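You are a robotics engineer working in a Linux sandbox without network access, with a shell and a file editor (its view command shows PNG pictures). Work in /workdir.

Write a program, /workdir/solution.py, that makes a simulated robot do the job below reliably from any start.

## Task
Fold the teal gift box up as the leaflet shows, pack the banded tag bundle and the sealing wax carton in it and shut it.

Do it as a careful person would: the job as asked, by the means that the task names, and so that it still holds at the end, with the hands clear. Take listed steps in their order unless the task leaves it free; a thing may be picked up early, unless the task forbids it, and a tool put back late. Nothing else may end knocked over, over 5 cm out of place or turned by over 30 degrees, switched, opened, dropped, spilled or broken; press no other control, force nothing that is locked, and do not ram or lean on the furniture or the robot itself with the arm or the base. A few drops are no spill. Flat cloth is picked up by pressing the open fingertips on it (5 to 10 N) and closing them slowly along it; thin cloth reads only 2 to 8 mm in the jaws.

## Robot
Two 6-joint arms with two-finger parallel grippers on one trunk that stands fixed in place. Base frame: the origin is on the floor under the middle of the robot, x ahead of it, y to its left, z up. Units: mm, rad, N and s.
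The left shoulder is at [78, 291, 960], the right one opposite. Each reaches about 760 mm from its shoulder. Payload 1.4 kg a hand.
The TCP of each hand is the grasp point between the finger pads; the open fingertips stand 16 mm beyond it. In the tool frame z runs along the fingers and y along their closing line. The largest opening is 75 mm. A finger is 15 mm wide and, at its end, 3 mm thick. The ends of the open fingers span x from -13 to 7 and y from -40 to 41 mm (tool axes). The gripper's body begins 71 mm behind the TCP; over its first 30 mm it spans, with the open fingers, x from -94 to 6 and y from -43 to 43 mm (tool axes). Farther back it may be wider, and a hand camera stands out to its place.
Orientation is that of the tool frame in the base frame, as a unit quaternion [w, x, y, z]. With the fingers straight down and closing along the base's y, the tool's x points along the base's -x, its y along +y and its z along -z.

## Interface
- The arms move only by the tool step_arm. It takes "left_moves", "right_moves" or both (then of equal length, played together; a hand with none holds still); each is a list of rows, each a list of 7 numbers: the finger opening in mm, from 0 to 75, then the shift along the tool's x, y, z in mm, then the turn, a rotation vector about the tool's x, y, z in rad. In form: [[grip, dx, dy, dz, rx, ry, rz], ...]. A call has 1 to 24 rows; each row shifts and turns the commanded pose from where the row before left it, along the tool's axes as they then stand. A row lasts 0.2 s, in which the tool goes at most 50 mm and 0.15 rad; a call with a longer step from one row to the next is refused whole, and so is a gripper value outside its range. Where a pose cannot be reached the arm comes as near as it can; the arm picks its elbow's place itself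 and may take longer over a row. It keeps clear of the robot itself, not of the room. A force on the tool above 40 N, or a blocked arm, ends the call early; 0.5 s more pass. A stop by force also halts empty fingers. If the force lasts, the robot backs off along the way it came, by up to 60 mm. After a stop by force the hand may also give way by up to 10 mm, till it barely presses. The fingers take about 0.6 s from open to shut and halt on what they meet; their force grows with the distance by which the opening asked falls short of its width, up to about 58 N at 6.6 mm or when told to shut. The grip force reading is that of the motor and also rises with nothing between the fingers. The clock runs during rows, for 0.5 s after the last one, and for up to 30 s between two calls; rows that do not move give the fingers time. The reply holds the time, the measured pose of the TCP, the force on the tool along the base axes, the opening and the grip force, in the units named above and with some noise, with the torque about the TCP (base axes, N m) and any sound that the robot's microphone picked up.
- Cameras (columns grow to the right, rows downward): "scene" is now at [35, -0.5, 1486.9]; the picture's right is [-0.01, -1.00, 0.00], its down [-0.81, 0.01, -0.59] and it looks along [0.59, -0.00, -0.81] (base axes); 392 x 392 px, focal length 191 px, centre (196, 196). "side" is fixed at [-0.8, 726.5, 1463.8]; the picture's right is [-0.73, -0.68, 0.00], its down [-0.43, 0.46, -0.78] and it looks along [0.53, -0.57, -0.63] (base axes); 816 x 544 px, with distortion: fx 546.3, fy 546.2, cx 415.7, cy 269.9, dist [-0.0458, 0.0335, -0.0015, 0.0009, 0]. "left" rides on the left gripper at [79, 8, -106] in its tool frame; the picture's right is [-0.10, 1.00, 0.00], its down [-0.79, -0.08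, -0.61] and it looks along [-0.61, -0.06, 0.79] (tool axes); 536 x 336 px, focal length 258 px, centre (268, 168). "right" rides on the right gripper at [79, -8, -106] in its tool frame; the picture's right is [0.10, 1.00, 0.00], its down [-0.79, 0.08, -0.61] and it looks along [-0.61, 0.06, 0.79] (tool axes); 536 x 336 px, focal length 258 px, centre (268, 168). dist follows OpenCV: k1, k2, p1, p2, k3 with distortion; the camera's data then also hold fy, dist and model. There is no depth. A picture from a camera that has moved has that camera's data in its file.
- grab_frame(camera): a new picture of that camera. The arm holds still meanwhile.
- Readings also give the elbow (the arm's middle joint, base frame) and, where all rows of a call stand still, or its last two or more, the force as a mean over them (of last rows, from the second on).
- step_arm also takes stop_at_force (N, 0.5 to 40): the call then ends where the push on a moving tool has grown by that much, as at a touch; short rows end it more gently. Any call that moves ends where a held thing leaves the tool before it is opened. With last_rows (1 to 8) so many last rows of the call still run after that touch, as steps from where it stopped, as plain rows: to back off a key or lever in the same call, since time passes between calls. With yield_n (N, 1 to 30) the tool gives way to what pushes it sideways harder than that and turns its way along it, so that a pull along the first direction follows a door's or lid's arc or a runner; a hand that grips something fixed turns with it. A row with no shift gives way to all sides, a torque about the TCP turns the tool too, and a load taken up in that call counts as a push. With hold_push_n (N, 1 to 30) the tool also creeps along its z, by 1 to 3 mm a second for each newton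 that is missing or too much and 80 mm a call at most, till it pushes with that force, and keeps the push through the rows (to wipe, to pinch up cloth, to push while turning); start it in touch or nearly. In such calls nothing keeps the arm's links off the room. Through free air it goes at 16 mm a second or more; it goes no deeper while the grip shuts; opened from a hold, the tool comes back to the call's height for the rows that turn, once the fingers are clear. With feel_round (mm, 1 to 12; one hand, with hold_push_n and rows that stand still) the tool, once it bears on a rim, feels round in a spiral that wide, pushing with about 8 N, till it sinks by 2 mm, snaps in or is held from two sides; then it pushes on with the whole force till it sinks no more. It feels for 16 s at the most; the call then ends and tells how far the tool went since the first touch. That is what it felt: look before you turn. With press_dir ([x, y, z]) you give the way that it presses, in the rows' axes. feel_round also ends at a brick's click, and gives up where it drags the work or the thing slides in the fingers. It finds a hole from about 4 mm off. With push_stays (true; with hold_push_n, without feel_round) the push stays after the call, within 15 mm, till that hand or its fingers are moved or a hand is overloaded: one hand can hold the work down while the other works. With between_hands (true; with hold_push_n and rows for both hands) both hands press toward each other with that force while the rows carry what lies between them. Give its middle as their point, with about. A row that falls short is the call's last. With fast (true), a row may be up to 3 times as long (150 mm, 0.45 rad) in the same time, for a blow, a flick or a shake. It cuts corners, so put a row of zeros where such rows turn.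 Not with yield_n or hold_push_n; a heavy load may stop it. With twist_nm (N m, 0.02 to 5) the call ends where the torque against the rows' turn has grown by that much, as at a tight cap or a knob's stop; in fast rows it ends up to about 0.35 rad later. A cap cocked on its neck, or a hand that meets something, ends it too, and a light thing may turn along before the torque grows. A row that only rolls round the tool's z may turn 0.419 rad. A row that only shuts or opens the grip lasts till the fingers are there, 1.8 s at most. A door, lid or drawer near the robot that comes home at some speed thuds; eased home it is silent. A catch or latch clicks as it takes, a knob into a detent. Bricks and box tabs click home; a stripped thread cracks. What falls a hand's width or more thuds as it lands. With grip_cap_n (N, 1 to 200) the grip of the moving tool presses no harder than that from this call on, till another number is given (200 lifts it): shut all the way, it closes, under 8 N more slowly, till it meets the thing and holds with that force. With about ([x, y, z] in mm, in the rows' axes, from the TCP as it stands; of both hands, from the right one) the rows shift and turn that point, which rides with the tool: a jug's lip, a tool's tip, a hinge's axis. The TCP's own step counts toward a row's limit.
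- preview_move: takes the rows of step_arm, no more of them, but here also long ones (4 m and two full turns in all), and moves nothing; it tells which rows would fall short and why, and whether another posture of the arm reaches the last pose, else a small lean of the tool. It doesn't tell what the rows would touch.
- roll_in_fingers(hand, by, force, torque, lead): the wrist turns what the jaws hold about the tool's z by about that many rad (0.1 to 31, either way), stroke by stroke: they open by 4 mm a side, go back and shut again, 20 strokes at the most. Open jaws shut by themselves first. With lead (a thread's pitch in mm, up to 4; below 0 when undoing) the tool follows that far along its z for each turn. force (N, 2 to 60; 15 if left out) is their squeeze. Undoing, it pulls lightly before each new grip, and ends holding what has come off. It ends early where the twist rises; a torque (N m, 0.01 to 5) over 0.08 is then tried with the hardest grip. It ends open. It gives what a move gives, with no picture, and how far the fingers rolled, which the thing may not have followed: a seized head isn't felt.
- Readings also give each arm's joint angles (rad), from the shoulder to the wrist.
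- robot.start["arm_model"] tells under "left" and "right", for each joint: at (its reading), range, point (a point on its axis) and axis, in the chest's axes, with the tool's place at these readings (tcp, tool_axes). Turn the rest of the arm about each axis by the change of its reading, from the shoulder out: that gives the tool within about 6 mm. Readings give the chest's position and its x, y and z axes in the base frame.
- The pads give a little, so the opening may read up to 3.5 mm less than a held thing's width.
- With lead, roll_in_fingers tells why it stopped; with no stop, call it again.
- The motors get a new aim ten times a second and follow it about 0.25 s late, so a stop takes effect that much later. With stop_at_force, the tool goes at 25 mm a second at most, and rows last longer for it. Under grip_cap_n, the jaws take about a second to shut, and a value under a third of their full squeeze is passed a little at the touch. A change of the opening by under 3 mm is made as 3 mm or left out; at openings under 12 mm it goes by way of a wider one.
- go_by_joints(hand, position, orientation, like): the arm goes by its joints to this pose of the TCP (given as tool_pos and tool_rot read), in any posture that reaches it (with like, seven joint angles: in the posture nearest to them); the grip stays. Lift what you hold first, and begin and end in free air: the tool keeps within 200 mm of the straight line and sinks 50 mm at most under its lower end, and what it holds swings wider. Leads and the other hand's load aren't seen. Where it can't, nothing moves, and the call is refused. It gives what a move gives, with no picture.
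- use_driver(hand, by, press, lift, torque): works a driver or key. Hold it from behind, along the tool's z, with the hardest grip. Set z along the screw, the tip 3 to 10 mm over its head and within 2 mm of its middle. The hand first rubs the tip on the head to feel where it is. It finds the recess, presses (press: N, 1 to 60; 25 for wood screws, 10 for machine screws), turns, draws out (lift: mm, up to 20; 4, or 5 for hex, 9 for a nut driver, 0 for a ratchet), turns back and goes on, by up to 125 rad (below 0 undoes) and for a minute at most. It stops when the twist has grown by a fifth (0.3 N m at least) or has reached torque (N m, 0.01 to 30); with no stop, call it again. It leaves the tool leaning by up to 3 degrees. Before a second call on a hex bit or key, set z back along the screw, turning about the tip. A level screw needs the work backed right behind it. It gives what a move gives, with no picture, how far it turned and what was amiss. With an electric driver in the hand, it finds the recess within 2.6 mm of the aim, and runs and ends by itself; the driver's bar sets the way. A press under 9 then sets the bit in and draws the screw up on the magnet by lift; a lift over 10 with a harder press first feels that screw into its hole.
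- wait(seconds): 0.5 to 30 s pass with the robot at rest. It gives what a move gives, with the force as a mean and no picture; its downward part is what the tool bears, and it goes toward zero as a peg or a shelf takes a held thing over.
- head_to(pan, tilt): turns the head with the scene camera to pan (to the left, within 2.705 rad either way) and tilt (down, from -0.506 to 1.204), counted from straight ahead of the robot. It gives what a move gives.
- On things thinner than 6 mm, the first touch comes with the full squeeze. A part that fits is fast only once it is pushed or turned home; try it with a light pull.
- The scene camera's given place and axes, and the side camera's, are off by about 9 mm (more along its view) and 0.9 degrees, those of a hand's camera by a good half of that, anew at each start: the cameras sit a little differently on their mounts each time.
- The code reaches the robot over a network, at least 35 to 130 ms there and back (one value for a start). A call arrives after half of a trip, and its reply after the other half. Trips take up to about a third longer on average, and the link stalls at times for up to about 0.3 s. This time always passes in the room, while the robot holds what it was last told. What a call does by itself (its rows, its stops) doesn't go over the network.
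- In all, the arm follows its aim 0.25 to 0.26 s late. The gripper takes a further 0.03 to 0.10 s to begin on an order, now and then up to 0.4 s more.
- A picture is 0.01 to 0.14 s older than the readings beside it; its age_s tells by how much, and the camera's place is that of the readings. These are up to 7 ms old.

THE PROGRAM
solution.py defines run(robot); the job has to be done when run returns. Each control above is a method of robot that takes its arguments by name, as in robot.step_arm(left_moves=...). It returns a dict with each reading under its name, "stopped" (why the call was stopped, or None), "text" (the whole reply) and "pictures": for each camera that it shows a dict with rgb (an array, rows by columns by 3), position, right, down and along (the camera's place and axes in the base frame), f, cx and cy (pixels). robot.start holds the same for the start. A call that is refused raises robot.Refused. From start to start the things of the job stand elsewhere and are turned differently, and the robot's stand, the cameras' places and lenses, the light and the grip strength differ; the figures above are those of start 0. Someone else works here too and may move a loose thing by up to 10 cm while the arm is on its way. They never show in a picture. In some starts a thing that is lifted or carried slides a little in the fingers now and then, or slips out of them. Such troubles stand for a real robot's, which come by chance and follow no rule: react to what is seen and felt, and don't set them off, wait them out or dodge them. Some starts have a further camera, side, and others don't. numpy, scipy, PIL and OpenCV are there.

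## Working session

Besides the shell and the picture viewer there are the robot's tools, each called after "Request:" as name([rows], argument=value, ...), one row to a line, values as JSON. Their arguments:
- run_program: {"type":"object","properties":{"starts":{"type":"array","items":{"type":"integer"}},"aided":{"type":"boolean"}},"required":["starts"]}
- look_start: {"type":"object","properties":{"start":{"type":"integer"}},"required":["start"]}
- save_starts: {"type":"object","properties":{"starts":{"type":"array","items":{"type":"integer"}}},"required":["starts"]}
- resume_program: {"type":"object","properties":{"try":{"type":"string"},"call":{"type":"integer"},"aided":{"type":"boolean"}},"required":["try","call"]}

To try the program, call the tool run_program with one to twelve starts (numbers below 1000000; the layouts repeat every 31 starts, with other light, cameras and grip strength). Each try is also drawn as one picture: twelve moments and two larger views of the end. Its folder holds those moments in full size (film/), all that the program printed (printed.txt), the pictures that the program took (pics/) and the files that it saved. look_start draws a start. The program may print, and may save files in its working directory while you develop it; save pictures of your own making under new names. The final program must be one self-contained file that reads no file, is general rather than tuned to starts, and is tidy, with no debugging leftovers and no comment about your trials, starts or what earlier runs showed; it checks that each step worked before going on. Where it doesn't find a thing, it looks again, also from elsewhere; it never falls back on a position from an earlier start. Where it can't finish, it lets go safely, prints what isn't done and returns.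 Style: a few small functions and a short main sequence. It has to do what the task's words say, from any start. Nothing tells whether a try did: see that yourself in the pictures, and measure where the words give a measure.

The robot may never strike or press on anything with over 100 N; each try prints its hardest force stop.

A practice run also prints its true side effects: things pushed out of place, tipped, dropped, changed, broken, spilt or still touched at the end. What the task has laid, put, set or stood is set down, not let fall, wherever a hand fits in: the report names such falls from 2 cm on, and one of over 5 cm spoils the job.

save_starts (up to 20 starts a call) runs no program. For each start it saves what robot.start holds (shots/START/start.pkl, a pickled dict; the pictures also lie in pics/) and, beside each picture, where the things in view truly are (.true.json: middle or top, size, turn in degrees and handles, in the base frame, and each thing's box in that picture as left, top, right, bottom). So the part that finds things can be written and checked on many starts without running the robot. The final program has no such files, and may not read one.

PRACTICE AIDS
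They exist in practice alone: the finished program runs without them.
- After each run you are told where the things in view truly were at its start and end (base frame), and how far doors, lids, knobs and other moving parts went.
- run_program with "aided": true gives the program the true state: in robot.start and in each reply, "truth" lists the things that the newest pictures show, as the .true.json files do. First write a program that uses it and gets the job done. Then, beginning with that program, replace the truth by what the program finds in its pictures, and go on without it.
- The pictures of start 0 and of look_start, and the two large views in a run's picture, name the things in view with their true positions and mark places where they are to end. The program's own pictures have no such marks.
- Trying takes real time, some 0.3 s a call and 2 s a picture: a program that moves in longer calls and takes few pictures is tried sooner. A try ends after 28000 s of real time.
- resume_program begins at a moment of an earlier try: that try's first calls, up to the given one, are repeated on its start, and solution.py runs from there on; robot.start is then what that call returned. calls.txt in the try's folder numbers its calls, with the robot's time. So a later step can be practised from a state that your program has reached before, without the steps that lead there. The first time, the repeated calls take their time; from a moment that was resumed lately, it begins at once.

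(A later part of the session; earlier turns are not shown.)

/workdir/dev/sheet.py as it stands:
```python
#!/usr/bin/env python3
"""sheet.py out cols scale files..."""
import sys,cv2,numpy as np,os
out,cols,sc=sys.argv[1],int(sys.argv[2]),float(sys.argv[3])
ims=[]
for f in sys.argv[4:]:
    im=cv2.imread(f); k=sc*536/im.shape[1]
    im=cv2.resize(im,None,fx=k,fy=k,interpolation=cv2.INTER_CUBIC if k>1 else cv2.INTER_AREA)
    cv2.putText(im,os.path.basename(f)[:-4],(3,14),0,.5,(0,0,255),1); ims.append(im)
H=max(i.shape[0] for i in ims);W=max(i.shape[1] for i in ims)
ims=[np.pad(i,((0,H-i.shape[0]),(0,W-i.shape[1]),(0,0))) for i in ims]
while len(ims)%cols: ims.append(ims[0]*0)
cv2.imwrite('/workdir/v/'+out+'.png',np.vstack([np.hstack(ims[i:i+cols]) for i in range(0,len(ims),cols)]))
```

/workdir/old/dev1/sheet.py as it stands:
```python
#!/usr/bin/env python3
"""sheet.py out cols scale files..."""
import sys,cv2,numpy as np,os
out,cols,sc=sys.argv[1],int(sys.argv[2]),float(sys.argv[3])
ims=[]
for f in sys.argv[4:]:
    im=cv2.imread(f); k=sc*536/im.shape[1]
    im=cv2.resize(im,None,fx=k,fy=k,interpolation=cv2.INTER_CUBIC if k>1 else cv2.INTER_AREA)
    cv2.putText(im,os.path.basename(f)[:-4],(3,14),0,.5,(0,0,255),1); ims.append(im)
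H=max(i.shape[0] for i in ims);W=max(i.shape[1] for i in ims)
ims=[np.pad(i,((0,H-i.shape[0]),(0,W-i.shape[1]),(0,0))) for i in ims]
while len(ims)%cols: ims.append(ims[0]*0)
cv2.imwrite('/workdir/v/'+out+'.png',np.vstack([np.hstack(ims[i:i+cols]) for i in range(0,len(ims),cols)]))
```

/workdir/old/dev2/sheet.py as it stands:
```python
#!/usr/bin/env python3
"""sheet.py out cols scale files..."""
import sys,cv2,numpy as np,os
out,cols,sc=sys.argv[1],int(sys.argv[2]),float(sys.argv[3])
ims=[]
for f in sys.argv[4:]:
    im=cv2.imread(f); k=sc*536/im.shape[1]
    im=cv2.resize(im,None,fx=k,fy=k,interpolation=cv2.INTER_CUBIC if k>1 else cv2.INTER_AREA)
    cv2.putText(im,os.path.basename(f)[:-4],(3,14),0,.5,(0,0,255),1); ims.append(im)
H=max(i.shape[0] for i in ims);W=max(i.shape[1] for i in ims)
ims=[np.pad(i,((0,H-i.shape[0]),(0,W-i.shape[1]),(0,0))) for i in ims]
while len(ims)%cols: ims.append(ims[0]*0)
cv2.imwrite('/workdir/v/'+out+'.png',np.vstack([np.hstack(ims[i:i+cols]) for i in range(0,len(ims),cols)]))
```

Request:
run_program(starts=[328,330,331,332,334,335,336,339,340,324,323,338], aided=false)

```text
start 328: the program ran to its end; ended at 359 s after 165 calls; force stops 0; side effects: none; picture: runs/069_start328/film.png
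truly, at the start (base frame, mm): teal gift box middle [441.0, 126.0, 751.0], turned -10.0 degrees; banded tag bundle middle [511.0, -158.0, 764.0], turned -163.0 degrees; teal gift box inside top [442.0, 128.0, 753.0], turned -10.0 degrees; sealing wax carton middle [536.0, -255.0, 764.0], turned -170.0 degrees; teal gift box left lid wing middle [373.0, 365.0, 751.0], turned to 0.0 degrees (shut 90.0, open 0.0); teal gift box left back ear middle [344.0, 257.0, 751.0], turned to 0.0 degrees (shut 90.0, open 0.0); teal gift box lid flap middle [499.0, 443.0, 751.0], turned to 0.0 degrees (shut 90.0, open 0.0); teal gift box lid middle [480.0, 342.0, 751.0], turned to 0.0 degrees (shut 90.0, open 0.0); teal gift box back wall middle [461.0, 237.0, 751.0], turned to -0.0 degrees (shut 90.0, open 0.0); teal gift box left side middle [323.0, 147.0, 751.0], turned to 0.0 degrees (shut 90.0, open 0.0); teal gift box right lid wing middle [588.0, 326.0, 751.0], turned to 0.0 degrees (shut 90.0, open 0.0); small order board middle [524.0, -207.0, 753.0], turned -166.0 degrees
truly, at the end (base frame, mm): teal gift box middle [380.0, 117.0, 752.0], turned -32.0 degrees; banded tag bundle middle [511.0, -158.0, 764.0], turned -163.0 degrees; teal gift box inside top [381.0, 118.0, 753.0], turned -32.0 degrees; sealing wax carton middle [536.0, -255.0, 764.0], turned -170.0 degrees; teal gift box left lid wing middle [407.0, 363.0, 752.0], turned to 0.2 degrees (shut 90.0, open 0.0); teal gift box left back ear middle [358.0, 263.0, 777.0], turned to 0.8 degrees (shut 90.0, open 0.0); small order board middle [524.0, -207.0, 753.0], turned -166.0 degrees; teal gift box left side middle [297.0, 169.0, 777.0], turned to 81.8 degrees (shut 90.0, open 0.0); teal gift box lid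 middle [497.0, 302.0, 752.0], turned to -0.0 degrees (shut 90.0, open 0.0); teal gift box lid flap middle [552.0, 388.0, 752.0], turned to 0.0 degrees (shut 90.0, open 0.0); teal gift box back wall middle [440.0, 211.0, 752.0], turned to 0.0 degrees (shut 90.0, open 0.0)
truly, parts that move: teal gift box left lid wing turns from 90 (shut) to 0 (open) degrees: 0 at the start, 0 to 0.2 on the way, 0.2 at the end; teal gift box left back ear turns from 90 (shut) to 0 (open) degrees: 0 at the start, -12.7 to 0.9 on the way, 0.8 at the end; teal gift box lid flap turns from 90 (shut) to 0 (open) degrees: 0 at the start, 0 to 0 on the way, 0 at the end; teal gift box lid turns from 90 (shut) to 0 (open) degrees: 0 at the start, -0.1 to 0.2 on the way, -0 at the end; teal gift box back wall turns from 90 (shut) to 0 (open) degrees: -0 at the start, -0.6 to 0.2 on the way, 0 at the end; teal gift box left side turns from 90 (shut) to 0 (open) degrees: 0 at the start, 0 to 140.7 on the way, 81.8 at the end; teal gift box right lid wing turns from 90 (shut) to 0 (open) degrees: 0 at the start, 0 to 0.1 on the way, 0.1 at the end; teal gift box wall top turns from 90 (shut) to 0 (open) degrees: -0 at the start, -0 to 1.5 on the way, 1.1 at the end
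Stopped: the right arm cannot get through. Not done: fold in the ears and lock the front wall; fold up the lid's wings and flap; pack the tag bundle and the wax carton; shut the box.

start 330: the program ran to its end; ended at 911 s after 440 calls; force stops 1, the hardest at 40 N; side effects: none; picture: runs/069_start330/film.png
truly, at the start (base frame, mm): teal gift box middle [365.0, 286.0, 751.0], turned 32.0 degrees; banded tag bundle middle [547.0, -63.0, 764.0], turned 163.0 degrees; teal gift box inside top [364.0, 287.0, 753.0], turned 32.0 degrees; sealing wax carton middle [512.0, -157.0, 764.0], turned 156.0 degrees; teal gift box left side middle [263.0, 222.0, 751.0], turned to 0.0 degrees (shut 90.0, open 0.0); teal gift box left front ear middle [323.0, 127.0, 751.0], turned to -0.0 degrees (shut 90.0, open 0.0); teal gift box left back ear middle [204.0, 317.0, 751.0], turned to 0.0 degrees (shut 90.0, open 0.0); teal gift box front wall middle [425.0, 191.0, 751.0], turned to -0.0 degrees (shut 90.0, open 0.0); teal gift box back wall middle [305.0, 381.0, 751.0], turned to 0.0 degrees (shut 90.0, open 0.0); teal gift box wall top middle [440.0, 166.0, 751.0], turned to 0.0 degrees (shut 90.0, open 0.0); teal gift box inner wall middle [455.0, 142.0, 751.0], turned to 0.0 degrees (shut 90.0, open 0.0); teal gift box right side middle [466.0, 349.0, 751.0], turned to -0.0 degrees (shut 90.0, open 0.0); teal gift box right front ear middle [526.0, 254.0, 751.0], turned to -0.0 degrees (shut 90.0, open 0.0); teal gift box right back ear middle [407.0, 444.0, 751.0], turned to 0.0 degrees (shut 90.0, open 0.0); teal gift box left lid wing middle [154.0, 416.0, 751.0], turned to 0.0 degrees (shut 90.0, open 0.0); teal gift box lid middle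 [248.0, 471.0, 751.0], turned to 0.0 degrees (shut 90.0, open 0.0)
truly, at the end (base frame, mm): teal gift box middle [383.0, 49.0, 751.0], turned -2.0 degrees; banded tag bundle middle [378.0, 83.0, 761.0], turned 178.0 degrees; teal gift box inside top [383.0, 51.0, 753.0], turned -2.0 degrees; sealing wax carton middle [386.0, 13.0, 761.0], turned 178.0 degrees; teal gift box left back ear middle [320.0, 134.0, 777.0], turned to 89.5 degrees (shut 90.0, open 0.0); teal gift box back wall middle [386.0, 136.0, 777.0], turned to 87.7 degrees (shut 90.0, open 0.0)
truly, parts that move: teal gift box left side turns from 90 (shut) to 0 (open) degrees: 0 at the start, 0 to 140.5 on the way, 89.7 at the end; teal gift box left front ear turns from 90 (shut) to 0 (open) degrees: -0 at the start, -12.3 to 139.4 on the way, 89.6 at the end; teal gift box left back ear turns from 90 (shut) to 0 (open) degrees: 0 at the start, -12.3 to 160.8 on the way, 89.5 at the end; teal gift box front wall turns from 90 (shut) to 0 (open) degrees: -0 at the start, -0.1 to 91.2 on the way, 89.5 at the end; teal gift box back wall turns from 90 (shut) to 0 (open) degrees: 0 at the start, -0.9 to 90.5 on the way, 87.7 at the end; teal gift box wall top turns from 90 (shut) to 0 (open) degrees: 0 at the start, 0 to 80.9 on the way, 80 at the end; teal gift box inner wall turns from 90 (shut) to 0 (open) degrees: 0 at the start, 0 to 103.7 on the way, 99 at the end; teal gift box right side turns from 90 (shut) to 0 (open) degrees: -0 at the start, -0 to 140.2 on the way, 89.7 at the end
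The box is folded, packed and shut.

start 331: the program ran to its end; ended at 925 s after 456 calls; force stops 0; side effects: none; picture: runs/069_start331/film.png
truly, at the start (base frame, mm): teal gift box middle [504.0, 113.0, 751.0], turned 2.0 degrees; banded tag bundle middle [595.0, -272.0, 764.0], turned 107.0 degrees; teal gift box inside top [504.0, 115.0, 753.0], turned 2.0 degrees; sealing wax carton middle [498.0, -297.0, 764.0], turned 100.0 degrees; teal gift box left lid wing middle [386.0, 331.0, 751.0], turned to 0.0 degrees (shut 90.0, open 0.0); teal gift box lid flap middle [492.0, 434.0, 751.0], turned to -0.0 degrees (shut 90.0, open 0.0); teal gift box lid middle [496.0, 332.0, 751.0], turned to 0.0 degrees (shut 90.0, open 0.0); teal gift box left back ear middle [380.0, 220.0, 751.0], turned to 0.0 degrees (shut 90.0, open 0.0); teal gift box back wall middle [500.0, 225.0, 751.0], turned to 0.0 degrees (shut 90.0, open 0.0); teal gift box right lid wing middle [605.0, 340.0, 751.0], turned to 0.0 degrees (shut 90.0, open 0.0); teal gift box left side middle [385.0, 108.0, 751.0], turned to 0.0 degrees (shut 90.0, open 0.0); small order board middle [546.0, -285.0, 753.0], turned 104.0 degrees
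truly, at the end (base frame, mm): teal gift box middle [446.0, 33.0, 751.0], turned 1.0 degrees; banded tag bundle middle [486.0, 28.0, 761.0], turned -90.0 degrees; teal gift box inside top [446.0, 35.0, 753.0], turned 1.0 degrees; sealing wax carton middle [408.0, 31.0, 761.0], turned -89.0 degrees; small order board middle [546.0, -285.0, 753.0], turned 104.0 degrees
truly, parts that move: teal gift box left lid wing turns from 90 (shut) to 0 (open) degrees: 0 at the start, 0 to 168.9 on the way, 94.7 at the end; teal gift box lid flap turns from 90 (shut) to 0 (open) degrees: -0 at the start, -0 to 125.1 on the way, 86 at the end; teal gift box lid turns from 90 (shut) to 0 (open) degrees: 0 at the start, -0.8 to 93.8 on the way, 93.8 at the end; teal gift box left back ear turns from 90 (shut) to 0 (open) degrees: 0 at the start, -14.7 to 159.5 on the way, 89.5 at the end; teal gift box back wall turns from 90 (shut) to 0 (open) degrees: 0 at the start, -0.8 to 90.5 on the way, 87.6 at the end; teal gift box right lid wing turns from 90 (shut) to 0 (open) degrees: 0 at the start, 0 to 167.2 on the way, 95.1 at the end; teal gift box left side turns from 90 (shut) to 0 (open) degrees: 0 at the start, 0 to 141.7 on the way, 89.7 at the end; teal gift box left front ear turns from 90 (shut) to 0 (open) degrees: -0 at the start, -14.7 to 144.5 on the way, 89.6 at the end
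The box is folded, packed and shut.

start 332: the program ran to its end; ended at 992 s after 481 calls; force stops 0; side effects: none; picture: runs/069_start332/film.png
truly, at the start (base frame, mm): teal gift box middle [418.0, 69.0, 751.0], turned -9.0 degrees; banded tag bundle middle [502.0, -235.0, 764.0], turned -57.0 degrees; teal gift box inside top [419.0, 71.0, 753.0], turned -9.0 degrees; sealing wax carton middle [588.0, -185.0, 764.0], turned -64.0 degrees; teal gift box left side middle [300.0, 87.0, 751.0], turned to 0.0 degrees (shut 90.0, open 0.0); teal gift box left back ear middle [317.0, 198.0, 751.0], turned to 0.0 degrees (shut 90.0, open 0.0); teal gift box back wall middle [435.0, 180.0, 751.0], turned to -0.0 degrees (shut 90.0, open 0.0); teal gift box left front ear middle [283.0, -24.0, 751.0], turned to -0.0 degrees (shut 90.0, open 0.0); teal gift box left lid wing middle [344.0, 306.0, 751.0], turned to 0.0 degrees (shut 90.0, open 0.0); teal gift box front wall middle [401.0, -42.0, 751.0], turned to -0.0 degrees (shut 90.0, open 0.0); teal gift box lid middle [452.0, 286.0, 751.0], turned to 0.0 degrees (shut 90.0, open 0.0); teal gift box wall top middle [397.0, -71.0, 751.0], turned to -0.0 degrees (shut 90.0, open 0.0); teal gift box right side middle [537.0, 51.0, 751.0], turned to 0.0 degrees (shut 90.0, open 0.0); teal gift box inner wall middle [393.0, -99.0, 751.0], turned to -0.0 degrees (shut 90.0, open 0.0); teal gift box right back ear middle [553.0, 161.0, 751.0], turned to 0.0 degrees (shut 90.0, open 0.0); teal gift box right front ear middle [519.0, -60.0, 751.0], turned to -0.0 degrees (shut 90.0, open 0.0)
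truly, at the end (base frame, mm): teal gift box middle [356.0, -41.0, 751.0], turned -12.0 degrees; banded tag bundle middle [358.0, -74.0, 761.0], turned -12.0 degrees; teal gift box inside top [356.0, -40.0, 753.0], turned -12.0 degrees; sealing wax carton middle [358.0, -13.0, 761.0], turned 0.0 degrees; teal gift box wall top middle [338.0, -123.0, 803.0], turned to 78.6 degrees (shut 90.0, open 0.0); teal gift box front wall middle [338.0, -126.0, 777.0], turned to 89.6 degrees (shut 90.0, open 0.0); teal gift box right front ear middle [402.0, -136.0, 777.0], turned to 89.6 degrees (shut 90.0, open 0.0); teal gift box inner wall middle [339.0, -119.0, 779.0], turned to 100.4 degrees (shut 90.0, open 0.0); teal gift box lid flap middle [340.0, -115.0, 781.0], turned to 87.0 degrees (shut 90.0, open 0.0); teal gift box left front ear middle [275.0, -109.0, 777.0], turned to 89.6 degrees (shut 90.0, open 0.0); small order board middle [545.0, -210.0, 753.0], turned -60.0 degrees
truly, parts that move: teal gift box left side turns from 90 (shut) to 0 (open) degrees: 0 at the start, 0 to 139.2 on the way, 89.7 at the end; teal gift box left back ear turns from 90 (shut) to 0 (open) degrees: 0 at the start, -9.6 to 161.6 on the way, 89.4 at the end; teal gift box back wall turns from 90 (shut) to 0 (open) degrees: -0 at the start, -0.6 to 90.6 on the way, 87.5 at the end; teal gift box left front ear turns from 90 (shut) to 0 (open) degrees: -0 at the start, -9.6 to 152.7 on the way, 89.6 at the end; teal gift box left lid wing turns from 90 (shut) to 0 (open) degrees: 0 at the start, 0 to 161.8 on the way, 90.6 at the end; teal gift box front wall turns from 90 (shut) to 0 (open) degrees: -0 at the start, -0.1 to 90.5 on the way, 89.6 at the end; teal gift box lid turns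 from 90 (shut) to 0 (open) degrees: 0 at the start, -0.8 to 94.1 on the way, 92.7 at the end; teal gift box wall top turns from 90 (shut) to 0 (open) degrees: -0 at the start, -0 to 80.2 on the way, 78.6 at the end
The box is folded, packed and shut.

start 334: the program ran to its end; ended at 1095 s after 519 calls; force stops 0; side effects: none; picture: runs/069_start334/film.png
truly, at the start (base frame, mm): teal gift box middle [392.0, 138.0, 751.0], turned 36.0 degrees; banded tag bundle middle [478.0, -210.0, 764.0], turned 150.0 degrees; teal gift box inside top [391.0, 140.0, 753.0], turned 36.0 degrees; sealing wax carton middle [424.0, -294.0, 764.0], turned 143.0 degrees; teal gift box lid flap middle [205.0, 400.0, 751.0], turned to 0.0 degrees (shut 90.0, open 0.0); teal gift box right lid wing middle [352.0, 383.0, 751.0], turned to 0.0 degrees (shut 90.0, open 0.0); teal gift box lid middle [265.0, 317.0, 751.0], turned to 0.0 degrees (shut 90.0, open 0.0); teal gift box right back ear middle [424.0, 299.0, 751.0], turned to 0.0 degrees (shut 90.0, open 0.0); teal gift box left lid wing middle [174.0, 256.0, 751.0], turned to 0.0 degrees (shut 90.0, open 0.0); teal gift box back wall middle [327.0, 230.0, 751.0], turned to -0.0 degrees (shut 90.0, open 0.0); small order board middle [451.0, -252.0, 753.0], turned 147.0 degrees; teal gift box left back ear middle [230.0, 160.0, 751.0], turned to 0.0 degrees (shut 90.0, open 0.0); teal gift box right side middle [489.0, 208.0, 751.0], turned to -0.0 degrees (shut 90.0, open 0.0); teal gift box left side middle [294.0, 69.0, 751.0], turned to 0.0 degrees (shut 90.0, open 0.0)
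truly, at the end (base frame, mm): teal gift box middle [377.0, -36.0, 751.0], turned 1.0 degrees; banded tag bundle middle [366.0, 0.0, 761.0], turned -179.0 degrees; teal gift box inside top [377.0, -35.0, 753.0], turned 1.0 degrees; sealing wax carton middle [382.0, -70.0, 761.0], turned -179.0 degrees; small order board middle [451.0, -252.0, 753.0], turned 147.0 degrees; teal gift box wall top middle [378.0, -120.0, 803.0], turned to 79.8 degrees (shut 90.0, open 0.0); teal gift box left front ear middle [313.0, -120.0, 777.0], turned to 89.6 degrees (shut 90.0, open 0.0); teal gift box front wall middle [378.0, -123.0, 777.0], turned to 89.5 degrees (shut 90.0, open 0.0); teal gift box inner wall middle [378.0, -116.0, 779.0], turned to 99.2 degrees (shut 90.0, open 0.0); teal gift box lid flap middle [378.0, -111.0, 776.0], turned to 85.7 degrees (shut 90.0, open 0.0); teal gift box right front ear middle [442.0, -119.0, 777.0], turned to 89.6 degrees (shut 90.0, open 0.0)
truly, parts that move: teal gift box lid flap turns from 90 (shut) to 0 (open) degrees: 0 at the start, 0 to 123.8 on the way, 85.7 at the end; teal gift box right lid wing turns from 90 (shut) to 0 (open) degrees: 0 at the start, 0 to 167.6 on the way, 93.9 at the end; teal gift box lid turns from 90 (shut) to 0 (open) degrees: 0 at the start, -0.7 to 94.1 on the way, 94.1 at the end; teal gift box right back ear turns from 90 (shut) to 0 (open) degrees: 0 at the start, -13.2 to 159 on the way, 89.5 at the end; teal gift box left lid wing turns from 90 (shut) to 0 (open) degrees: 0 at the start, 0 to 162.4 on the way, 90.7 at the end; teal gift box back wall turns from 90 (shut) to 0 (open) degrees: -0 at the start, -0.7 to 90.5 on the way, 87.6 at the end; teal gift box left back ear turns from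 90 (shut) to 0 (open) degrees: 0 at the start, -11.5 to 156.3 on the way, 89.5 at the end; teal gift box right side turns from 90 (shut) to 0 (open) degrees: -0 at the start, -0 to 141 on the way, 90.2 at the end
The box is folded, packed and shut.

start 335: the program ran to its end; ended at 1143 s after 548 calls; force stops 0; side effects: none; picture: runs/069_start335/film.png
truly, at the start (base frame, mm): teal gift box middle [538.0, 129.0, 751.0], turned 25.0 degrees; banded tag bundle middle [557.0, -242.0, 764.0], turned -147.0 degrees; teal gift box inside top [538.0, 130.0, 753.0], turned 25.0 degrees; sealing wax carton middle [606.0, -329.0, 764.0], turned -154.0 degrees; teal gift box lid flap middle [404.0, 421.0, 751.0], turned to -0.0 degrees (shut 90.0, open 0.0); teal gift box left lid wing middle [346.0, 286.0, 751.0], turned to 0.0 degrees (shut 90.0, open 0.0); teal gift box lid middle [447.0, 328.0, 751.0], turned to 0.0 degrees (shut 90.0, open 0.0); teal gift box right lid wing middle [545.0, 377.0, 751.0], turned to 0.0 degrees (shut 90.0, open 0.0); teal gift box left back ear middle [383.0, 181.0, 751.0], turned to 0.0 degrees (shut 90.0, open 0.0); teal gift box back wall middle [492.0, 231.0, 751.0], turned to -0.0 degrees (shut 90.0, open 0.0); teal gift box right back ear middle [600.0, 280.0, 751.0], turned to 0.0 degrees (shut 90.0, open 0.0); teal gift box left side middle [430.0, 79.0, 751.0], turned to 0.0 degrees (shut 90.0, open 0.0)
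truly, at the end (base frame, mm): teal gift box middle [446.0, -41.0, 751.0], turned -9.0 degrees; banded tag bundle middle [414.0, -37.0, 761.0], turned -99.0 degrees; teal gift box inside top [446.0, -39.0, 753.0], turned -9.0 degrees; sealing wax carton middle [486.0, -41.0, 761.0], turned -98.0 degrees; teal gift box left front ear middle [369.0, -113.0, 777.0], turned to 89.6 degrees (shut 90.0, open 0.0); teal gift box wall top middle [433.0, -123.0, 803.0], turned to 78.5 degrees (shut 90.0, open 0.0); small order board middle [582.0, -285.0, 753.0], turned -150.0 degrees; teal gift box front wall middle [433.0, -127.0, 777.0], turned to 89.6 degrees (shut 90.0, open 0.0); teal gift box inner wall middle [434.0, -120.0, 779.0], turned to 100.5 degrees (shut 90.0, open 0.0); teal gift box lid flap middle [434.0, -115.0, 778.0], turned to 86.3 degrees (shut 90.0, open 0.0); teal gift box right front ear middle [497.0, -133.0, 777.0], turned to 89.6 degrees (shut 90.0, open 0.0)
truly, parts that move: teal gift box lid flap turns from 90 (shut) to 0 (open) degrees: -0 at the start, -0 to 124.5 on the way, 86.3 at the end; teal gift box left lid wing turns from 90 (shut) to 0 (open) degrees: 0 at the start, 0 to 166.3 on the way, 92.9 at the end; teal gift box lid turns from 90 (shut) to 0 (open) degrees: 0 at the start, -0.9 to 94.3 on the way, 93.5 at the end; teal gift box right lid wing turns from 90 (shut) to 0 (open) degrees: 0 at the start, 0 to 165.4 on the way, 92.4 at the end; teal gift box left back ear turns from 90 (shut) to 0 (open) degrees: 0 at the start, -18.3 to 156.3 on the way, 89.5 at the end; teal gift box back wall turns from 90 (shut) to 0 (open) degrees: -0 at the start, -1 to 90.5 on the way, 87.6 at the end; teal gift box right back ear turns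 from 90 (shut) to 0 (open) degrees: 0 at the start, -9.6 to 159.9 on the way, 89.4 at the end; teal gift box left side turns from 90 (shut) to 0 (open) degrees: 0 at the start, 0 to 142.9 on the way, 89.7 at the end
The box is folded, packed and shut.

start 336: the program ran to its end; ended at 1209 s after 592 calls; force stops 1, the hardest at 40 N; side effects: none; picture: runs/069_start336/film.png
truly, at the start (base frame, mm): teal gift box middle [525.0, 158.0, 751.0], turned 22.0 degrees; banded tag bundle middle [604.0, -166.0, 764.0], turned 83.0 degrees; teal gift box inside top [524.0, 159.0, 753.0], turned 22.0 degrees; sealing wax carton middle [506.0, -149.0, 764.0], turned 76.0 degrees; teal gift box left back ear middle [372.0, 218.0, 751.0], turned to 0.0 degrees (shut 90.0, open 0.0); teal gift box left side middle [413.0, 114.0, 751.0], turned to 0.0 degrees (shut 90.0, open 0.0); teal gift box left lid wing middle [341.0, 325.0, 751.0], turned to 0.0 degrees (shut 90.0, open 0.0); teal gift box back wall middle [483.0, 262.0, 751.0], turned to -0.0 degrees (shut 90.0, open 0.0); teal gift box lid middle [444.0, 362.0, 751.0], turned to 0.0 degrees (shut 90.0, open 0.0); teal gift box left front ear middle [455.0, 9.0, 751.0], turned to -0.0 degrees (shut 90.0, open 0.0); teal gift box front wall middle [566.0, 53.0, 751.0], turned to -0.0 degrees (shut 90.0, open 0.0); teal gift box lid flap middle [406.0, 457.0, 751.0], turned to 0.0 degrees (shut 90.0, open 0.0); teal gift box right back ear middle [595.0, 306.0, 751.0], turned to 0.0 degrees (shut 90.0, open 0.0); teal gift box wall top middle [577.0, 27.0, 751.0], turned to -0.0 degrees (shut 90.0, open 0.0); teal gift box right side middle [636.0, 202.0, 751.0], turned to 0.0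 degrees (shut 90.0, open 0.0); teal gift box right lid wing middle [544.0, 405.0, 751.0], turned to 0.0 degrees (shut 90.0, open 0.0)
truly, at the end (base frame, mm): teal gift box middle [461.0, 44.0, 751.0], turned 5.0 degrees; banded tag bundle middle [499.0, 55.0, 761.0], turned 99.0 degrees; teal gift box inside top [461.0, 46.0, 753.0], turned 5.0 degrees; sealing wax carton middle [429.0, 39.0, 761.0], turned 94.0 degrees; small order board middle [555.0, -157.0, 753.0], turned 80.0 degrees
truly, parts that move: teal gift box left back ear turns from 90 (shut) to 0 (open) degrees: 0 at the start, -11.5 to 159.4 on the way, 89.5 at the end; teal gift box left side turns from 90 (shut) to 0 (open) degrees: 0 at the start, 0 to 140.2 on the way, 89.7 at the end; teal gift box left lid wing turns from 90 (shut) to 0 (open) degrees: 0 at the start, 0 to 166.4 on the way, 93 at the end; teal gift box back wall turns from 90 (shut) to 0 (open) degrees: -0 at the start, -0.8 to 90.5 on the way, 87.6 at the end; teal gift box lid turns from 90 (shut) to 0 (open) degrees: 0 at the start, -0.8 to 93.8 on the way, 93.8 at the end; teal gift box left front ear turns from 90 (shut) to 0 (open) degrees: -0 at the start, -11.6 to 142 on the way, 89.6 at the end; teal gift box front wall turns from 90 (shut) to 0 (open) degrees: -0 at the start, -2 to 93.4 on the way, 89.6 at the end; teal gift box lid flap turns from 90 (shut) to 0 (open) degrees: 0 at the start, 0 to 122.3 on the way, 86 at the end
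The box is folded, packed and shut.

start 339: the program ran to its end; ended at 1098 s after 534 calls; force stops 5, the hardest at 40 N; side effects: none; picture: runs/069_start339/film.png
truly, at the start (base frame, mm): teal gift box middle [431.0, 64.0, 751.0], turned 7.0 degrees; banded tag bundle middle [380.0, -225.0, 764.0], turned -121.0 degrees; teal gift box inside top [430.0, 65.0, 753.0], turned 7.0 degrees; sealing wax carton middle [464.0, -281.0, 764.0], turned -128.0 degrees; teal gift box left back ear middle [298.0, 160.0, 751.0], turned to 0.0 degrees (shut 90.0, open 0.0); teal gift box left side middle [312.0, 49.0, 751.0], turned to 0.0 degrees (shut 90.0, open 0.0); teal gift box back wall middle [417.0, 175.0, 751.0], turned to -0.0 degrees (shut 90.0, open 0.0); small order board middle [422.0, -253.0, 753.0], turned -124.0 degrees; teal gift box left lid wing middle [295.0, 271.0, 751.0], turned to 0.0 degrees (shut 90.0, open 0.0); teal gift box left front ear middle [326.0, -63.0, 751.0], turned to -0.0 degrees (shut 90.0, open 0.0); teal gift box lid middle [404.0, 281.0, 751.0], turned to 0.0 degrees (shut 90.0, open 0.0); teal gift box front wall middle [444.0, -48.0, 751.0], turned to -0.0 degrees (shut 90.0, open 0.0); teal gift box inner wall middle [451.0, -105.0, 751.0], turned to 0.0 degrees (shut 90.0, open 0.0); teal gift box wall top middle [448.0, -77.0, 751.0], turned to -0.0 degrees (shut 90.0, open 0.0); teal gift box right back ear middle [536.0, 189.0, 751.0], turned to 0.0 degrees (shut 90.0, open 0.0); teal gift box right side middle [549.0, 78.0, 751.0], turned to 0.0 degrees (shut 90.0, open 0.0)
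truly, at the end (base frame, mm): teal gift box middle [393.0, -33.0, 751.0], turned 5.0 degrees; banded tag bundle middle [394.0, -65.0, 761.0], turned -174.0 degrees; teal gift box inside top [392.0, -31.0, 753.0], turned 5.0 degrees; sealing wax carton middle [396.0, -5.0, 761.0], turned 175.0 degrees; small order board middle [422.0, -253.0, 753.0], turned -124.0 degrees; teal gift box left front ear middle [336.0, -122.0, 777.0], turned to 89.6 degrees (shut 90.0, open 0.0); teal gift box wall top middle [401.0, -116.0, 803.0], turned to 79.3 degrees (shut 90.0, open 0.0); teal gift box front wall middle [401.0, -119.0, 777.0], turned to 89.6 degrees (shut 90.0, open 0.0); teal gift box inner wall middle [400.0, -112.0, 779.0], turned to 99.8 degrees (shut 90.0, open 0.0); teal gift box lid flap middle [400.0, -108.0, 775.0], turned to 85.2 degrees (shut 90.0, open 0.0); teal gift box right front ear middle [465.0, -110.0, 777.0], turned to 89.6 degrees (shut 90.0, open 0.0)
truly, parts that move: teal gift box left back ear turns from 90 (shut) to 0 (open) degrees: 0 at the start, -12.9 to 158.2 on the way, 89.5 at the end; teal gift box left side turns from 90 (shut) to 0 (open) degrees: 0 at the start, 0 to 140.8 on the way, 89.7 at the end; teal gift box back wall turns from 90 (shut) to 0 (open) degrees: -0 at the start, -0.7 to 90.5 on the way, 87.7 at the end; teal gift box left lid wing turns from 90 (shut) to 0 (open) degrees: 0 at the start, 0 to 166.7 on the way, 94.8 at the end; teal gift box left front ear turns from 90 (shut) to 0 (open) degrees: -0 at the start, -13 to 141.1 on the way, 89.6 at the end; teal gift box lid turns from 90 (shut) to 0 (open) degrees: 0 at the start, -0.8 to 94.6 on the way, 94.6 at the end; teal gift box front wall turns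 from 90 (shut) to 0 (open) degrees: -0 at the start, -0.1 to 90.6 on the way, 89.6 at the end; teal gift box inner wall turns from 90 (shut) to 0 (open) degrees: 0 at the start, 0 to 123.7 on the way, 99.8 at the end
The box is folded, packed and shut.

start 340: the program ran to its end; ended at 992 s after 476 calls; force stops 3, the hardest at 40 N; side effects: none; picture: runs/069_start340/film.png
truly, at the start (base frame, mm): teal gift box middle [395.0, 179.0, 751.0], turned 14.0 degrees; banded tag bundle middle [471.0, -174.0, 764.0], turned -37.0 degrees; teal gift box inside top [395.0, 180.0, 753.0], turned 14.0 degrees; sealing wax carton middle [536.0, -98.0, 764.0], turned -44.0 degrees; teal gift box back wall middle [368.0, 288.0, 751.0], turned to -0.0 degrees (shut 90.0, open 0.0); teal gift box left side middle [279.0, 150.0, 751.0], turned to 0.0 degrees (shut 90.0, open 0.0); teal gift box left back ear middle [252.0, 258.0, 751.0], turned to 0.0 degrees (shut 90.0, open 0.0); teal gift box right side middle [511.0, 208.0, 751.0], turned to 0.0 degrees (shut 90.0, open 0.0); teal gift box right back ear middle [484.0, 316.0, 751.0], turned to 0.0 degrees (shut 90.0, open 0.0); teal gift box front wall middle [422.0, 70.0, 751.0], turned to -0.0 degrees (shut 90.0, open 0.0); teal gift box lid middle [342.0, 391.0, 751.0], turned to 0.0 degrees (shut 90.0, open 0.0); teal gift box wall top middle [430.0, 42.0, 751.0], turned to -0.0 degrees (shut 90.0, open 0.0); teal gift box left front ear middle [307.0, 40.0, 751.0], turned to -0.0 degrees (shut 90.0, open 0.0); teal gift box left lid wing middle [235.0, 368.0, 751.0], turned to 0.0 degrees (shut 90.0, open 0.0); teal gift box right lid wing middle [447.0, 421.0, 751.0], turned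 to 0.0 degrees (shut 90.0, open 0.0); teal gift box right front ear middle [538.0, 99.0, 751.0], turned to -0.0 degrees (shut 90.0, open 0.0)
truly, at the end (base frame, mm): teal gift box middle [353.0, 64.0, 751.0], turned -3.0 degrees; banded tag bundle middle [357.0, 28.0, 761.0], turned -3.0 degrees; teal gift box inside top [353.0, 66.0, 753.0], turned -3.0 degrees; sealing wax carton middle [351.0, 101.0, 761.0], turned -3.0 degrees; teal gift box left back ear middle [292.0, 151.0, 777.0], turned to 89.5 degrees (shut 90.0, open 0.0); teal gift box back wall middle [358.0, 151.0, 777.0], turned to 87.7 degrees (shut 90.0, open 0.0); teal gift box right back ear middle [423.0, 144.0, 777.0], turned to 89.5 degrees (shut 90.0, open 0.0); small order board middle [503.0, -136.0, 753.0], turned -40.0 degrees
truly, parts that move: teal gift box back wall turns from 90 (shut) to 0 (open) degrees: -0 at the start, -0.2 to 90.5 on the way, 87.7 at the end; teal gift box left side turns from 90 (shut) to 0 (open) degrees: 0 at the start, 0 to 139.4 on the way, 89.7 at the end; teal gift box left back ear turns from 90 (shut) to 0 (open) degrees: 0 at the start, -10 to 157.6 on the way, 89.5 at the end; teal gift box right side turns from 90 (shut) to 0 (open) degrees: 0 at the start, 0 to 139.6 on the way, 89.7 at the end; teal gift box right back ear turns from 90 (shut) to 0 (open) degrees: 0 at the start, -10.6 to 157.7 on the way, 89.5 at the end; teal gift box front wall turns from 90 (shut) to 0 (open) degrees: -0 at the start, -0.1 to 91.6 on the way, 89.5 at the end; teal gift box lid turns from 90 (shut) to 0 (open) degrees: 0 at the start, -0.8 to 94.7 on the way, 94.6 at the end; teal gift box wall top turns from 90 (shut) to 0 (open) degrees: -0 at the start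, -0 to 81.9 on the way, 80.3 at the end
The box is folded, packed and shut.

start 324: the program ran to its end; ended at 1109 s after 526 calls; force stops 2, the hardest at 40 N; side effects: none; picture: runs/069_start324/film.png
truly, at the start (base frame, mm): teal gift box middle [499.0, 108.0, 751.0], turned 5.0 degrees; banded tag bundle middle [751.0, -150.0, 764.0], turned 80.0 degrees; teal gift box inside top [499.0, 109.0, 753.0], turned 5.0 degrees; sealing wax carton middle [653.0, -127.0, 764.0], turned 73.0 degrees; teal gift box left side middle [380.0, 98.0, 751.0], turned to 0.0 degrees (shut 90.0, open 0.0); teal gift box left back ear middle [371.0, 210.0, 751.0], turned to 0.0 degrees (shut 90.0, open 0.0); teal gift box left front ear middle [389.0, -14.0, 751.0], turned to -0.0 degrees (shut 90.0, open 0.0); teal gift box left lid wing middle [373.0, 321.0, 751.0], turned to 0.0 degrees (shut 90.0, open 0.0); teal gift box back wall middle [490.0, 220.0, 751.0], turned to -0.0 degrees (shut 90.0, open 0.0); teal gift box lid middle [482.0, 326.0, 751.0], turned to 0.0 degrees (shut 90.0, open 0.0); teal gift box front wall middle [508.0, -4.0, 751.0], turned to -0.0 degrees (shut 90.0, open 0.0); teal gift box wall top middle [511.0, -33.0, 751.0], turned to -0.0 degrees (shut 90.0, open 0.0); teal gift box inner wall middle [513.0, -61.0, 751.0], turned to -0.0 degrees (shut 90.0, open 0.0); teal gift box right back ear middle [610.0, 229.0, 751.0], turned to 0.0 degrees (shut 90.0, open 0.0); teal gift box right side middle [619.0, 117.0, 751.0], turned to 0.0 degrees (shut 90.0, open 0.0); teal gift box lid flap middle [474.0, 428.0, 751.0], turned to 0.0 degrees (shut 90.0, open 0.0)
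truly, at the end (base frame, mm): teal gift box middle [470.0, -34.0, 751.0], turned -21.0 degrees; banded tag bundle middle [497.0, -2.0, 761.0], turned -20.0 degrees; teal gift box inside top [471.0, -32.0, 753.0], turned -21.0 degrees; sealing wax carton middle [460.0, -67.0, 761.0], turned -12.0 degrees; teal gift box wall top middle [440.0, -112.0, 803.0], turned to 78.9 degrees (shut 90.0, open 0.0); teal gift box front wall middle [439.0, -115.0, 777.0], turned to 89.6 degrees (shut 90.0, open 0.0); teal gift box inner wall middle [441.0, -108.0, 779.0], turned to 100.2 degrees (shut 90.0, open 0.0); teal gift box left front ear middle [380.0, -88.0, 777.0], turned to 89.6 degrees (shut 90.0, open 0.0); teal gift box right front ear middle [500.0, -135.0, 777.0], turned to 89.6 degrees (shut 90.0, open 0.0); teal gift box lid flap middle [443.0, -104.0, 775.0], turned to 85.1 degrees (shut 90.0, open 0.0)
truly, parts that move: teal gift box left side turns from 90 (shut) to 0 (open) degrees: 0 at the start, 0 to 139.1 on the way, 89.7 at the end; teal gift box left back ear turns from 90 (shut) to 0 (open) degrees: 0 at the start, -9.4 to 160 on the way, 89.5 at the end; teal gift box left front ear turns from 90 (shut) to 0 (open) degrees: -0 at the start, -9.4 to 144.7 on the way, 89.6 at the end; teal gift box left lid wing turns from 90 (shut) to 0 (open) degrees: 0 at the start, 0 to 160.3 on the way, 90.7 at the end; teal gift box back wall turns from 90 (shut) to 0 (open) degrees: -0 at the start, -0.5 to 90.5 on the way, 87.7 at the end; teal gift box lid turns from 90 (shut) to 0 (open) degrees: 0 at the start, -0.8 to 94.7 on the way, 94.6 at the end; teal gift box front wall turns from 90 (shut) to 0 (open) degrees: -0 at the start, -0.1 to 90.5 on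 the way, 89.6 at the end; teal gift box wall top turns from 90 (shut) to 0 (open) degrees: -0 at the start, -0 to 80.5 on the way, 78.9 at the end
The box is folded, packed and shut.

start 323: the program ran to its end; ended at 864 s after 424 calls; force stops 0; side effects: none; picture: runs/069_start323/film.png
truly, at the start (base frame, mm): teal gift box middle [380.0, 128.0, 751.0], turned 9.0 degrees; banded tag bundle middle [536.0, -221.0, 764.0], turned 6.0 degrees; teal gift box inside top [380.0, 130.0, 753.0], turned 9.0 degrees; sealing wax carton middle [531.0, -121.0, 764.0], turned -1.0 degrees; teal gift box back wall middle [363.0, 239.0, 751.0], turned to -0.0 degrees (shut 90.0, open 0.0); teal gift box left back ear middle [245.0, 220.0, 751.0], turned to 0.0 degrees (shut 90.0, open 0.0); teal gift box left side middle [262.0, 109.0, 751.0], turned to -0.0 degrees (shut 90.0, open 0.0); teal gift box right back ear middle [481.0, 257.0, 751.0], turned to 0.0 degrees (shut 90.0, open 0.0); teal gift box lid middle [346.0, 345.0, 751.0], turned to 0.0 degrees (shut 90.0, open 0.0); teal gift box right side middle [498.0, 146.0, 751.0], turned to 0.0 degrees (shut 90.0, open 0.0); teal gift box left lid wing middle [238.0, 331.0, 751.0], turned to 0.0 degrees (shut 90.0, open 0.0); teal gift box front wall middle [397.0, 17.0, 751.0], turned to -0.0 degrees (shut 90.0, open 0.0); teal gift box right lid wing middle [454.0, 365.0, 751.0], turned to 0.0 degrees (shut 90.0, open 0.0); teal gift box left front ear middle [279.0, -2.0, 751.0], turned to -0.0 degrees (shut 90.0, open 0.0); teal gift box wall top middle [402.0, -12.0, 751.0], turned to -0.0 degrees (shut 90.0, open 0.0); teal gift box right front ear middle [515.0, 35.0, 751.0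], turned to -0.0 degrees (shut 90.0, open 0.0)
truly, at the end (base frame, mm): teal gift box middle [397.0, 78.0, 751.0], turned 8.0 degrees; banded tag bundle middle [362.0, 80.0, 761.0], turned 98.0 degrees; teal gift box inside top [396.0, 80.0, 753.0], turned 8.0 degrees; sealing wax carton middle [433.0, 87.0, 761.0], turned 98.0 degrees; teal gift box left back ear middle [319.0, 151.0, 777.0], turned to 89.5 degrees (shut 90.0, open 0.0); teal gift box back wall middle [384.0, 165.0, 777.0], turned to 87.7 degrees (shut 90.0, open 0.0); small order board middle [534.0, -171.0, 753.0], turned 3.0 degrees; teal gift box right back ear middle [449.0, 170.0, 777.0], turned to 89.5 degrees (shut 90.0, open 0.0)
truly, parts that move: teal gift box back wall turns from 90 (shut) to 0 (open) degrees: -0 at the start, -0.9 to 90.5 on the way, 87.7 at the end; teal gift box left back ear turns from 90 (shut) to 0 (open) degrees: 0 at the start, -10.6 to 157.3 on the way, 89.5 at the end; teal gift box left side turns from 90 (shut) to 0 (open) degrees: -0 at the start, -0 to 139.7 on the way, 89.7 at the end; teal gift box right back ear turns from 90 (shut) to 0 (open) degrees: 0 at the start, -13.4 to 158.1 on the way, 89.5 at the end; teal gift box lid turns from 90 (shut) to 0 (open) degrees: 0 at the start, -0.8 to 94.7 on the way, 94.6 at the end; teal gift box right side turns from 90 (shut) to 0 (open) degrees: 0 at the start, 0 to 140.8 on the way, 89.7 at the end; teal gift box left lid wing turns from 90 (shut) to 0 (open) degrees: 0 at the start, 0 to 164.5 on the way, 91.9 at the end; teal gift box front wall turns from 90 (shut) to 0 (open) degrees: -0 at the start, -0 to 92.9 on the way, 89.5 at the end
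The box is folded, packed and shut.

start 338: the program ran to its end; ended at 980 s after 460 calls; force stops 0; side effects: none; picture: runs/069_start338/film.png
truly, at the start (base frame, mm): teal gift box middle [414.0, 118.0, 751.0], turned -26.0 degrees; banded tag bundle middle [479.0, -286.0, 764.0], turned -43.0 degrees; teal gift box inside top [415.0, 120.0, 753.0], turned -26.0 degrees; sealing wax carton middle [551.0, -217.0, 764.0], turned -50.0 degrees; teal gift box left side middle [307.0, 172.0, 751.0], turned to 0.0 degrees (shut 90.0, open 0.0); teal gift box left front ear middle [257.0, 71.0, 751.0], turned to -0.0 degrees (shut 90.0, open 0.0); teal gift box left back ear middle [357.0, 272.0, 751.0], turned to 0.0 degrees (shut 90.0, open 0.0); teal gift box front wall middle [364.0, 18.0, 751.0], turned to -0.0 degrees (shut 90.0, open 0.0); teal gift box wall top middle [351.0, -8.0, 751.0], turned to -0.0 degrees (shut 90.0, open 0.0); teal gift box back wall middle [464.0, 219.0, 751.0], turned to -0.0 degrees (shut 90.0, open 0.0); teal gift box inner wall middle [339.0, -34.0, 751.0], turned to 0.0 degrees (shut 90.0, open 0.0); teal gift box right side middle [521.0, 65.0, 751.0], turned to 0.0 degrees (shut 90.0, open 0.0); teal gift box left lid wing middle [415.0, 366.0, 751.0], turned to 0.0 degrees (shut 90.0, open 0.0); teal gift box right front ear middle [471.0, -35.0, 751.0], turned to -0.0 degrees (shut 90.0, open 0.0); teal gift box lid middle [511.0, 315.0, 751.0], turned to 0.0 degrees (shut 90.0, open 0.0); teal gift box right back ear middle [571.0, 166.0, 751.0], turned to 0.0 degrees (shut 90.0, open 0.0)
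truly, at the end (base frame, mm): teal gift box middle [355.0, 7.0, 751.0], turned -16.0 degrees; banded tag bundle middle [356.0, -26.0, 761.0], turned -16.0 degrees; teal gift box inside top [356.0, 9.0, 753.0], turned -16.0 degrees; sealing wax carton middle [365.0, 43.0, 761.0], turned -15.0 degrees; small order board middle [515.0, -252.0, 753.0], turned -46.0 degrees; teal gift box wall top middle [332.0, -73.0, 803.0], turned to 82.5 degrees (shut 90.0, open 0.0); teal gift box right front ear middle [395.0, -91.0, 777.0], turned to 89.6 degrees (shut 90.0, open 0.0); teal gift box front wall middle [332.0, -76.0, 777.0], turned to 89.5 degrees (shut 90.0, open 0.0); teal gift box inner wall middle [333.0, -69.0, 778.0], turned to 96.7 degrees (shut 90.0, open 0.0); teal gift box left back ear middle [315.0, 106.0, 777.0], turned to 89.5 degrees (shut 90.0, open 0.0); teal gift box lid flap middle [335.0, -65.0, 777.0], turned to 85.9 degrees (shut 90.0, open 0.0)
truly, parts that move: teal gift box left side turns from 90 (shut) to 0 (open) degrees: 0 at the start, 0 to 139.1 on the way, 89.7 at the end; teal gift box left front ear turns from 90 (shut) to 0 (open) degrees: -0 at the start, -9.3 to 149.3 on the way, 89.6 at the end; teal gift box left back ear turns from 90 (shut) to 0 (open) degrees: 0 at the start, -9.3 to 158.8 on the way, 89.5 at the end; teal gift box front wall turns from 90 (shut) to 0 (open) degrees: -0 at the start, -0.1 to 93.1 on the way, 89.5 at the end; teal gift box wall top turns from 90 (shut) to 0 (open) degrees: -0 at the start, -0 to 84.2 on the way, 82.5 at the end; teal gift box back wall turns from 90 (shut) to 0 (open) degrees: -0 at the start, -0.6 to 90.5 on the way, 87.6 at the end; teal gift box inner wall turns from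 90 (shut) to 0 (open) degrees: 0 at the start, 0 to 109.4 on the way, 96.7 at the end; teal gift box right side turns from 90 (shut) to 0 (open) degrees: 0 at the start, 0 to 141 on the way, 89.7 at the end
The box is folded, packed and shut.
```

```bash
cd /workdir; cp solution.py old/solution_069.py; head -3 runs/069_start328/calls.txt | cut -c1-250; tail -22 runs/069_start328/calls.txt | cut -c1-330; cat runs/069_start328/printed.txt; ls runs/069_start330/film
```

```text
1 2.1 s step_arm
2 3.5 s step_arm
3 3.6 s grab_frame
144 325.9 s step_arm
145 327.7 s step_arm
146 329.8 s step_arm
147 331.6 s step_arm
148 331.7 s grab_frame
149 336.0 s step_arm
150 336.9 s step_arm
151 338.9 s step_arm
152 339.8 s step_arm
153 339.9 s grab_frame
154 343.9 s step_arm
155 344.7 s step_arm
156 345.6 s step_arm
157 346.4 s step_arm
158 347.3 s step_arm
159 348.1 s step_arm
160 349.4 s step_arm
161 350.3 s step_arm
162 351.3 s step_arm
163 352.1 s step_arm
164 355.2 s step_arm
165 358.5 s step_arm
Stopped: the right arm cannot get through. Not done: fold in the ears and lock the front wall; fold up the lid's wings and flap; pack the tag bundle and the wax carton; shut the box.
00_0s.png
01_33s.png
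02_69s.png
03_105s.png
04_155s.png
05_244s.png
06_340s.png
07_473s.png
08_657s.png
09_772s.png
10_847s.png
11_911s.png
```

View /workdir/runs/069_start328/film.png

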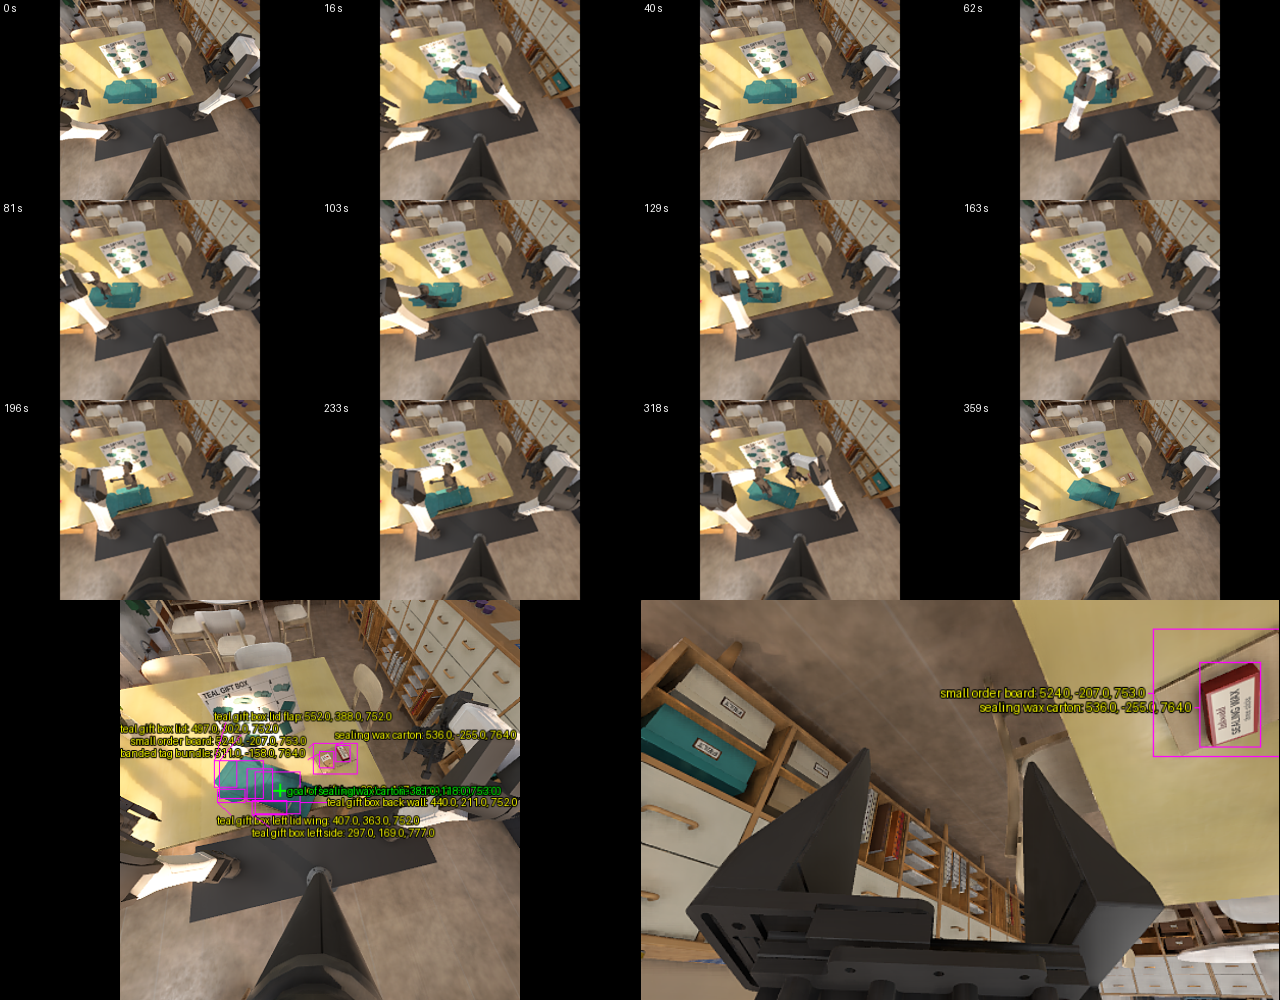

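```bash
cd /workdir; python3 - <<'EOF'
import glob,cv2,numpy as np
ims=[]
for s in (330,331,332,334,335,336,339,340,324,323,338):
    d=f'runs/069_start{s}/pics'
    f=sorted(glob.glob(d+'/*_right.png')+glob.glob(d+'/*_left.png'))[-1]
    e=cv2.imread(sorted(glob.glob(f'runs/069_start{s}/film/*.png'))[-1])
    hsv=cv2.cvtColor(e,cv2.COLOR_BGR2HSV); m=((hsv[...,0]>80)&(hsv[...,0]<102)&(hsv[...,1]>110)&(hsv[...,2]>35)).astype(np.uint8)
    n,l,st,c=cv2.connectedComponentsWithStats(cv2.morphologyEx(m,cv2.MORPH_OPEN,np.ones((3,3))))
    k=1+np.argmax(st[1:,4]); x,y=c[k]; z=290/(3*np.sqrt(st[k,4]))
    crop=cv2.warpAffine(e,np.array([[z,0,145-z*x],[0,z,112-z*y]]),(290,225),flags=cv2.INTER_CUBIC)
    a=cv2.resize(cv2.imread(f),(359,225)); t=np.hstack([crop,a]); cv2.putText(t,str(s),(3,16),0,.6,(0,0,255),2); ims.append(t)
ims.append(ims[0]*0)
cv2.imwrite('v/ends.png',np.vstack([np.hstack(ims[i:i+3]) for i in range(0,12,3)]))
EOF
ls runs/069_start328/pics | grep png | tail -6; ls runs/069_start328; python3 dev/sheet.py f328 3 1 $(ls runs/069_start328/pics/*.png | tail -6)
```

```text
166_left.png
169_right.png
170_right.png
175_right.png
180_right.png
186_left.png
calls.txt
film
film.png
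pics
printed.txt
solution.py
```

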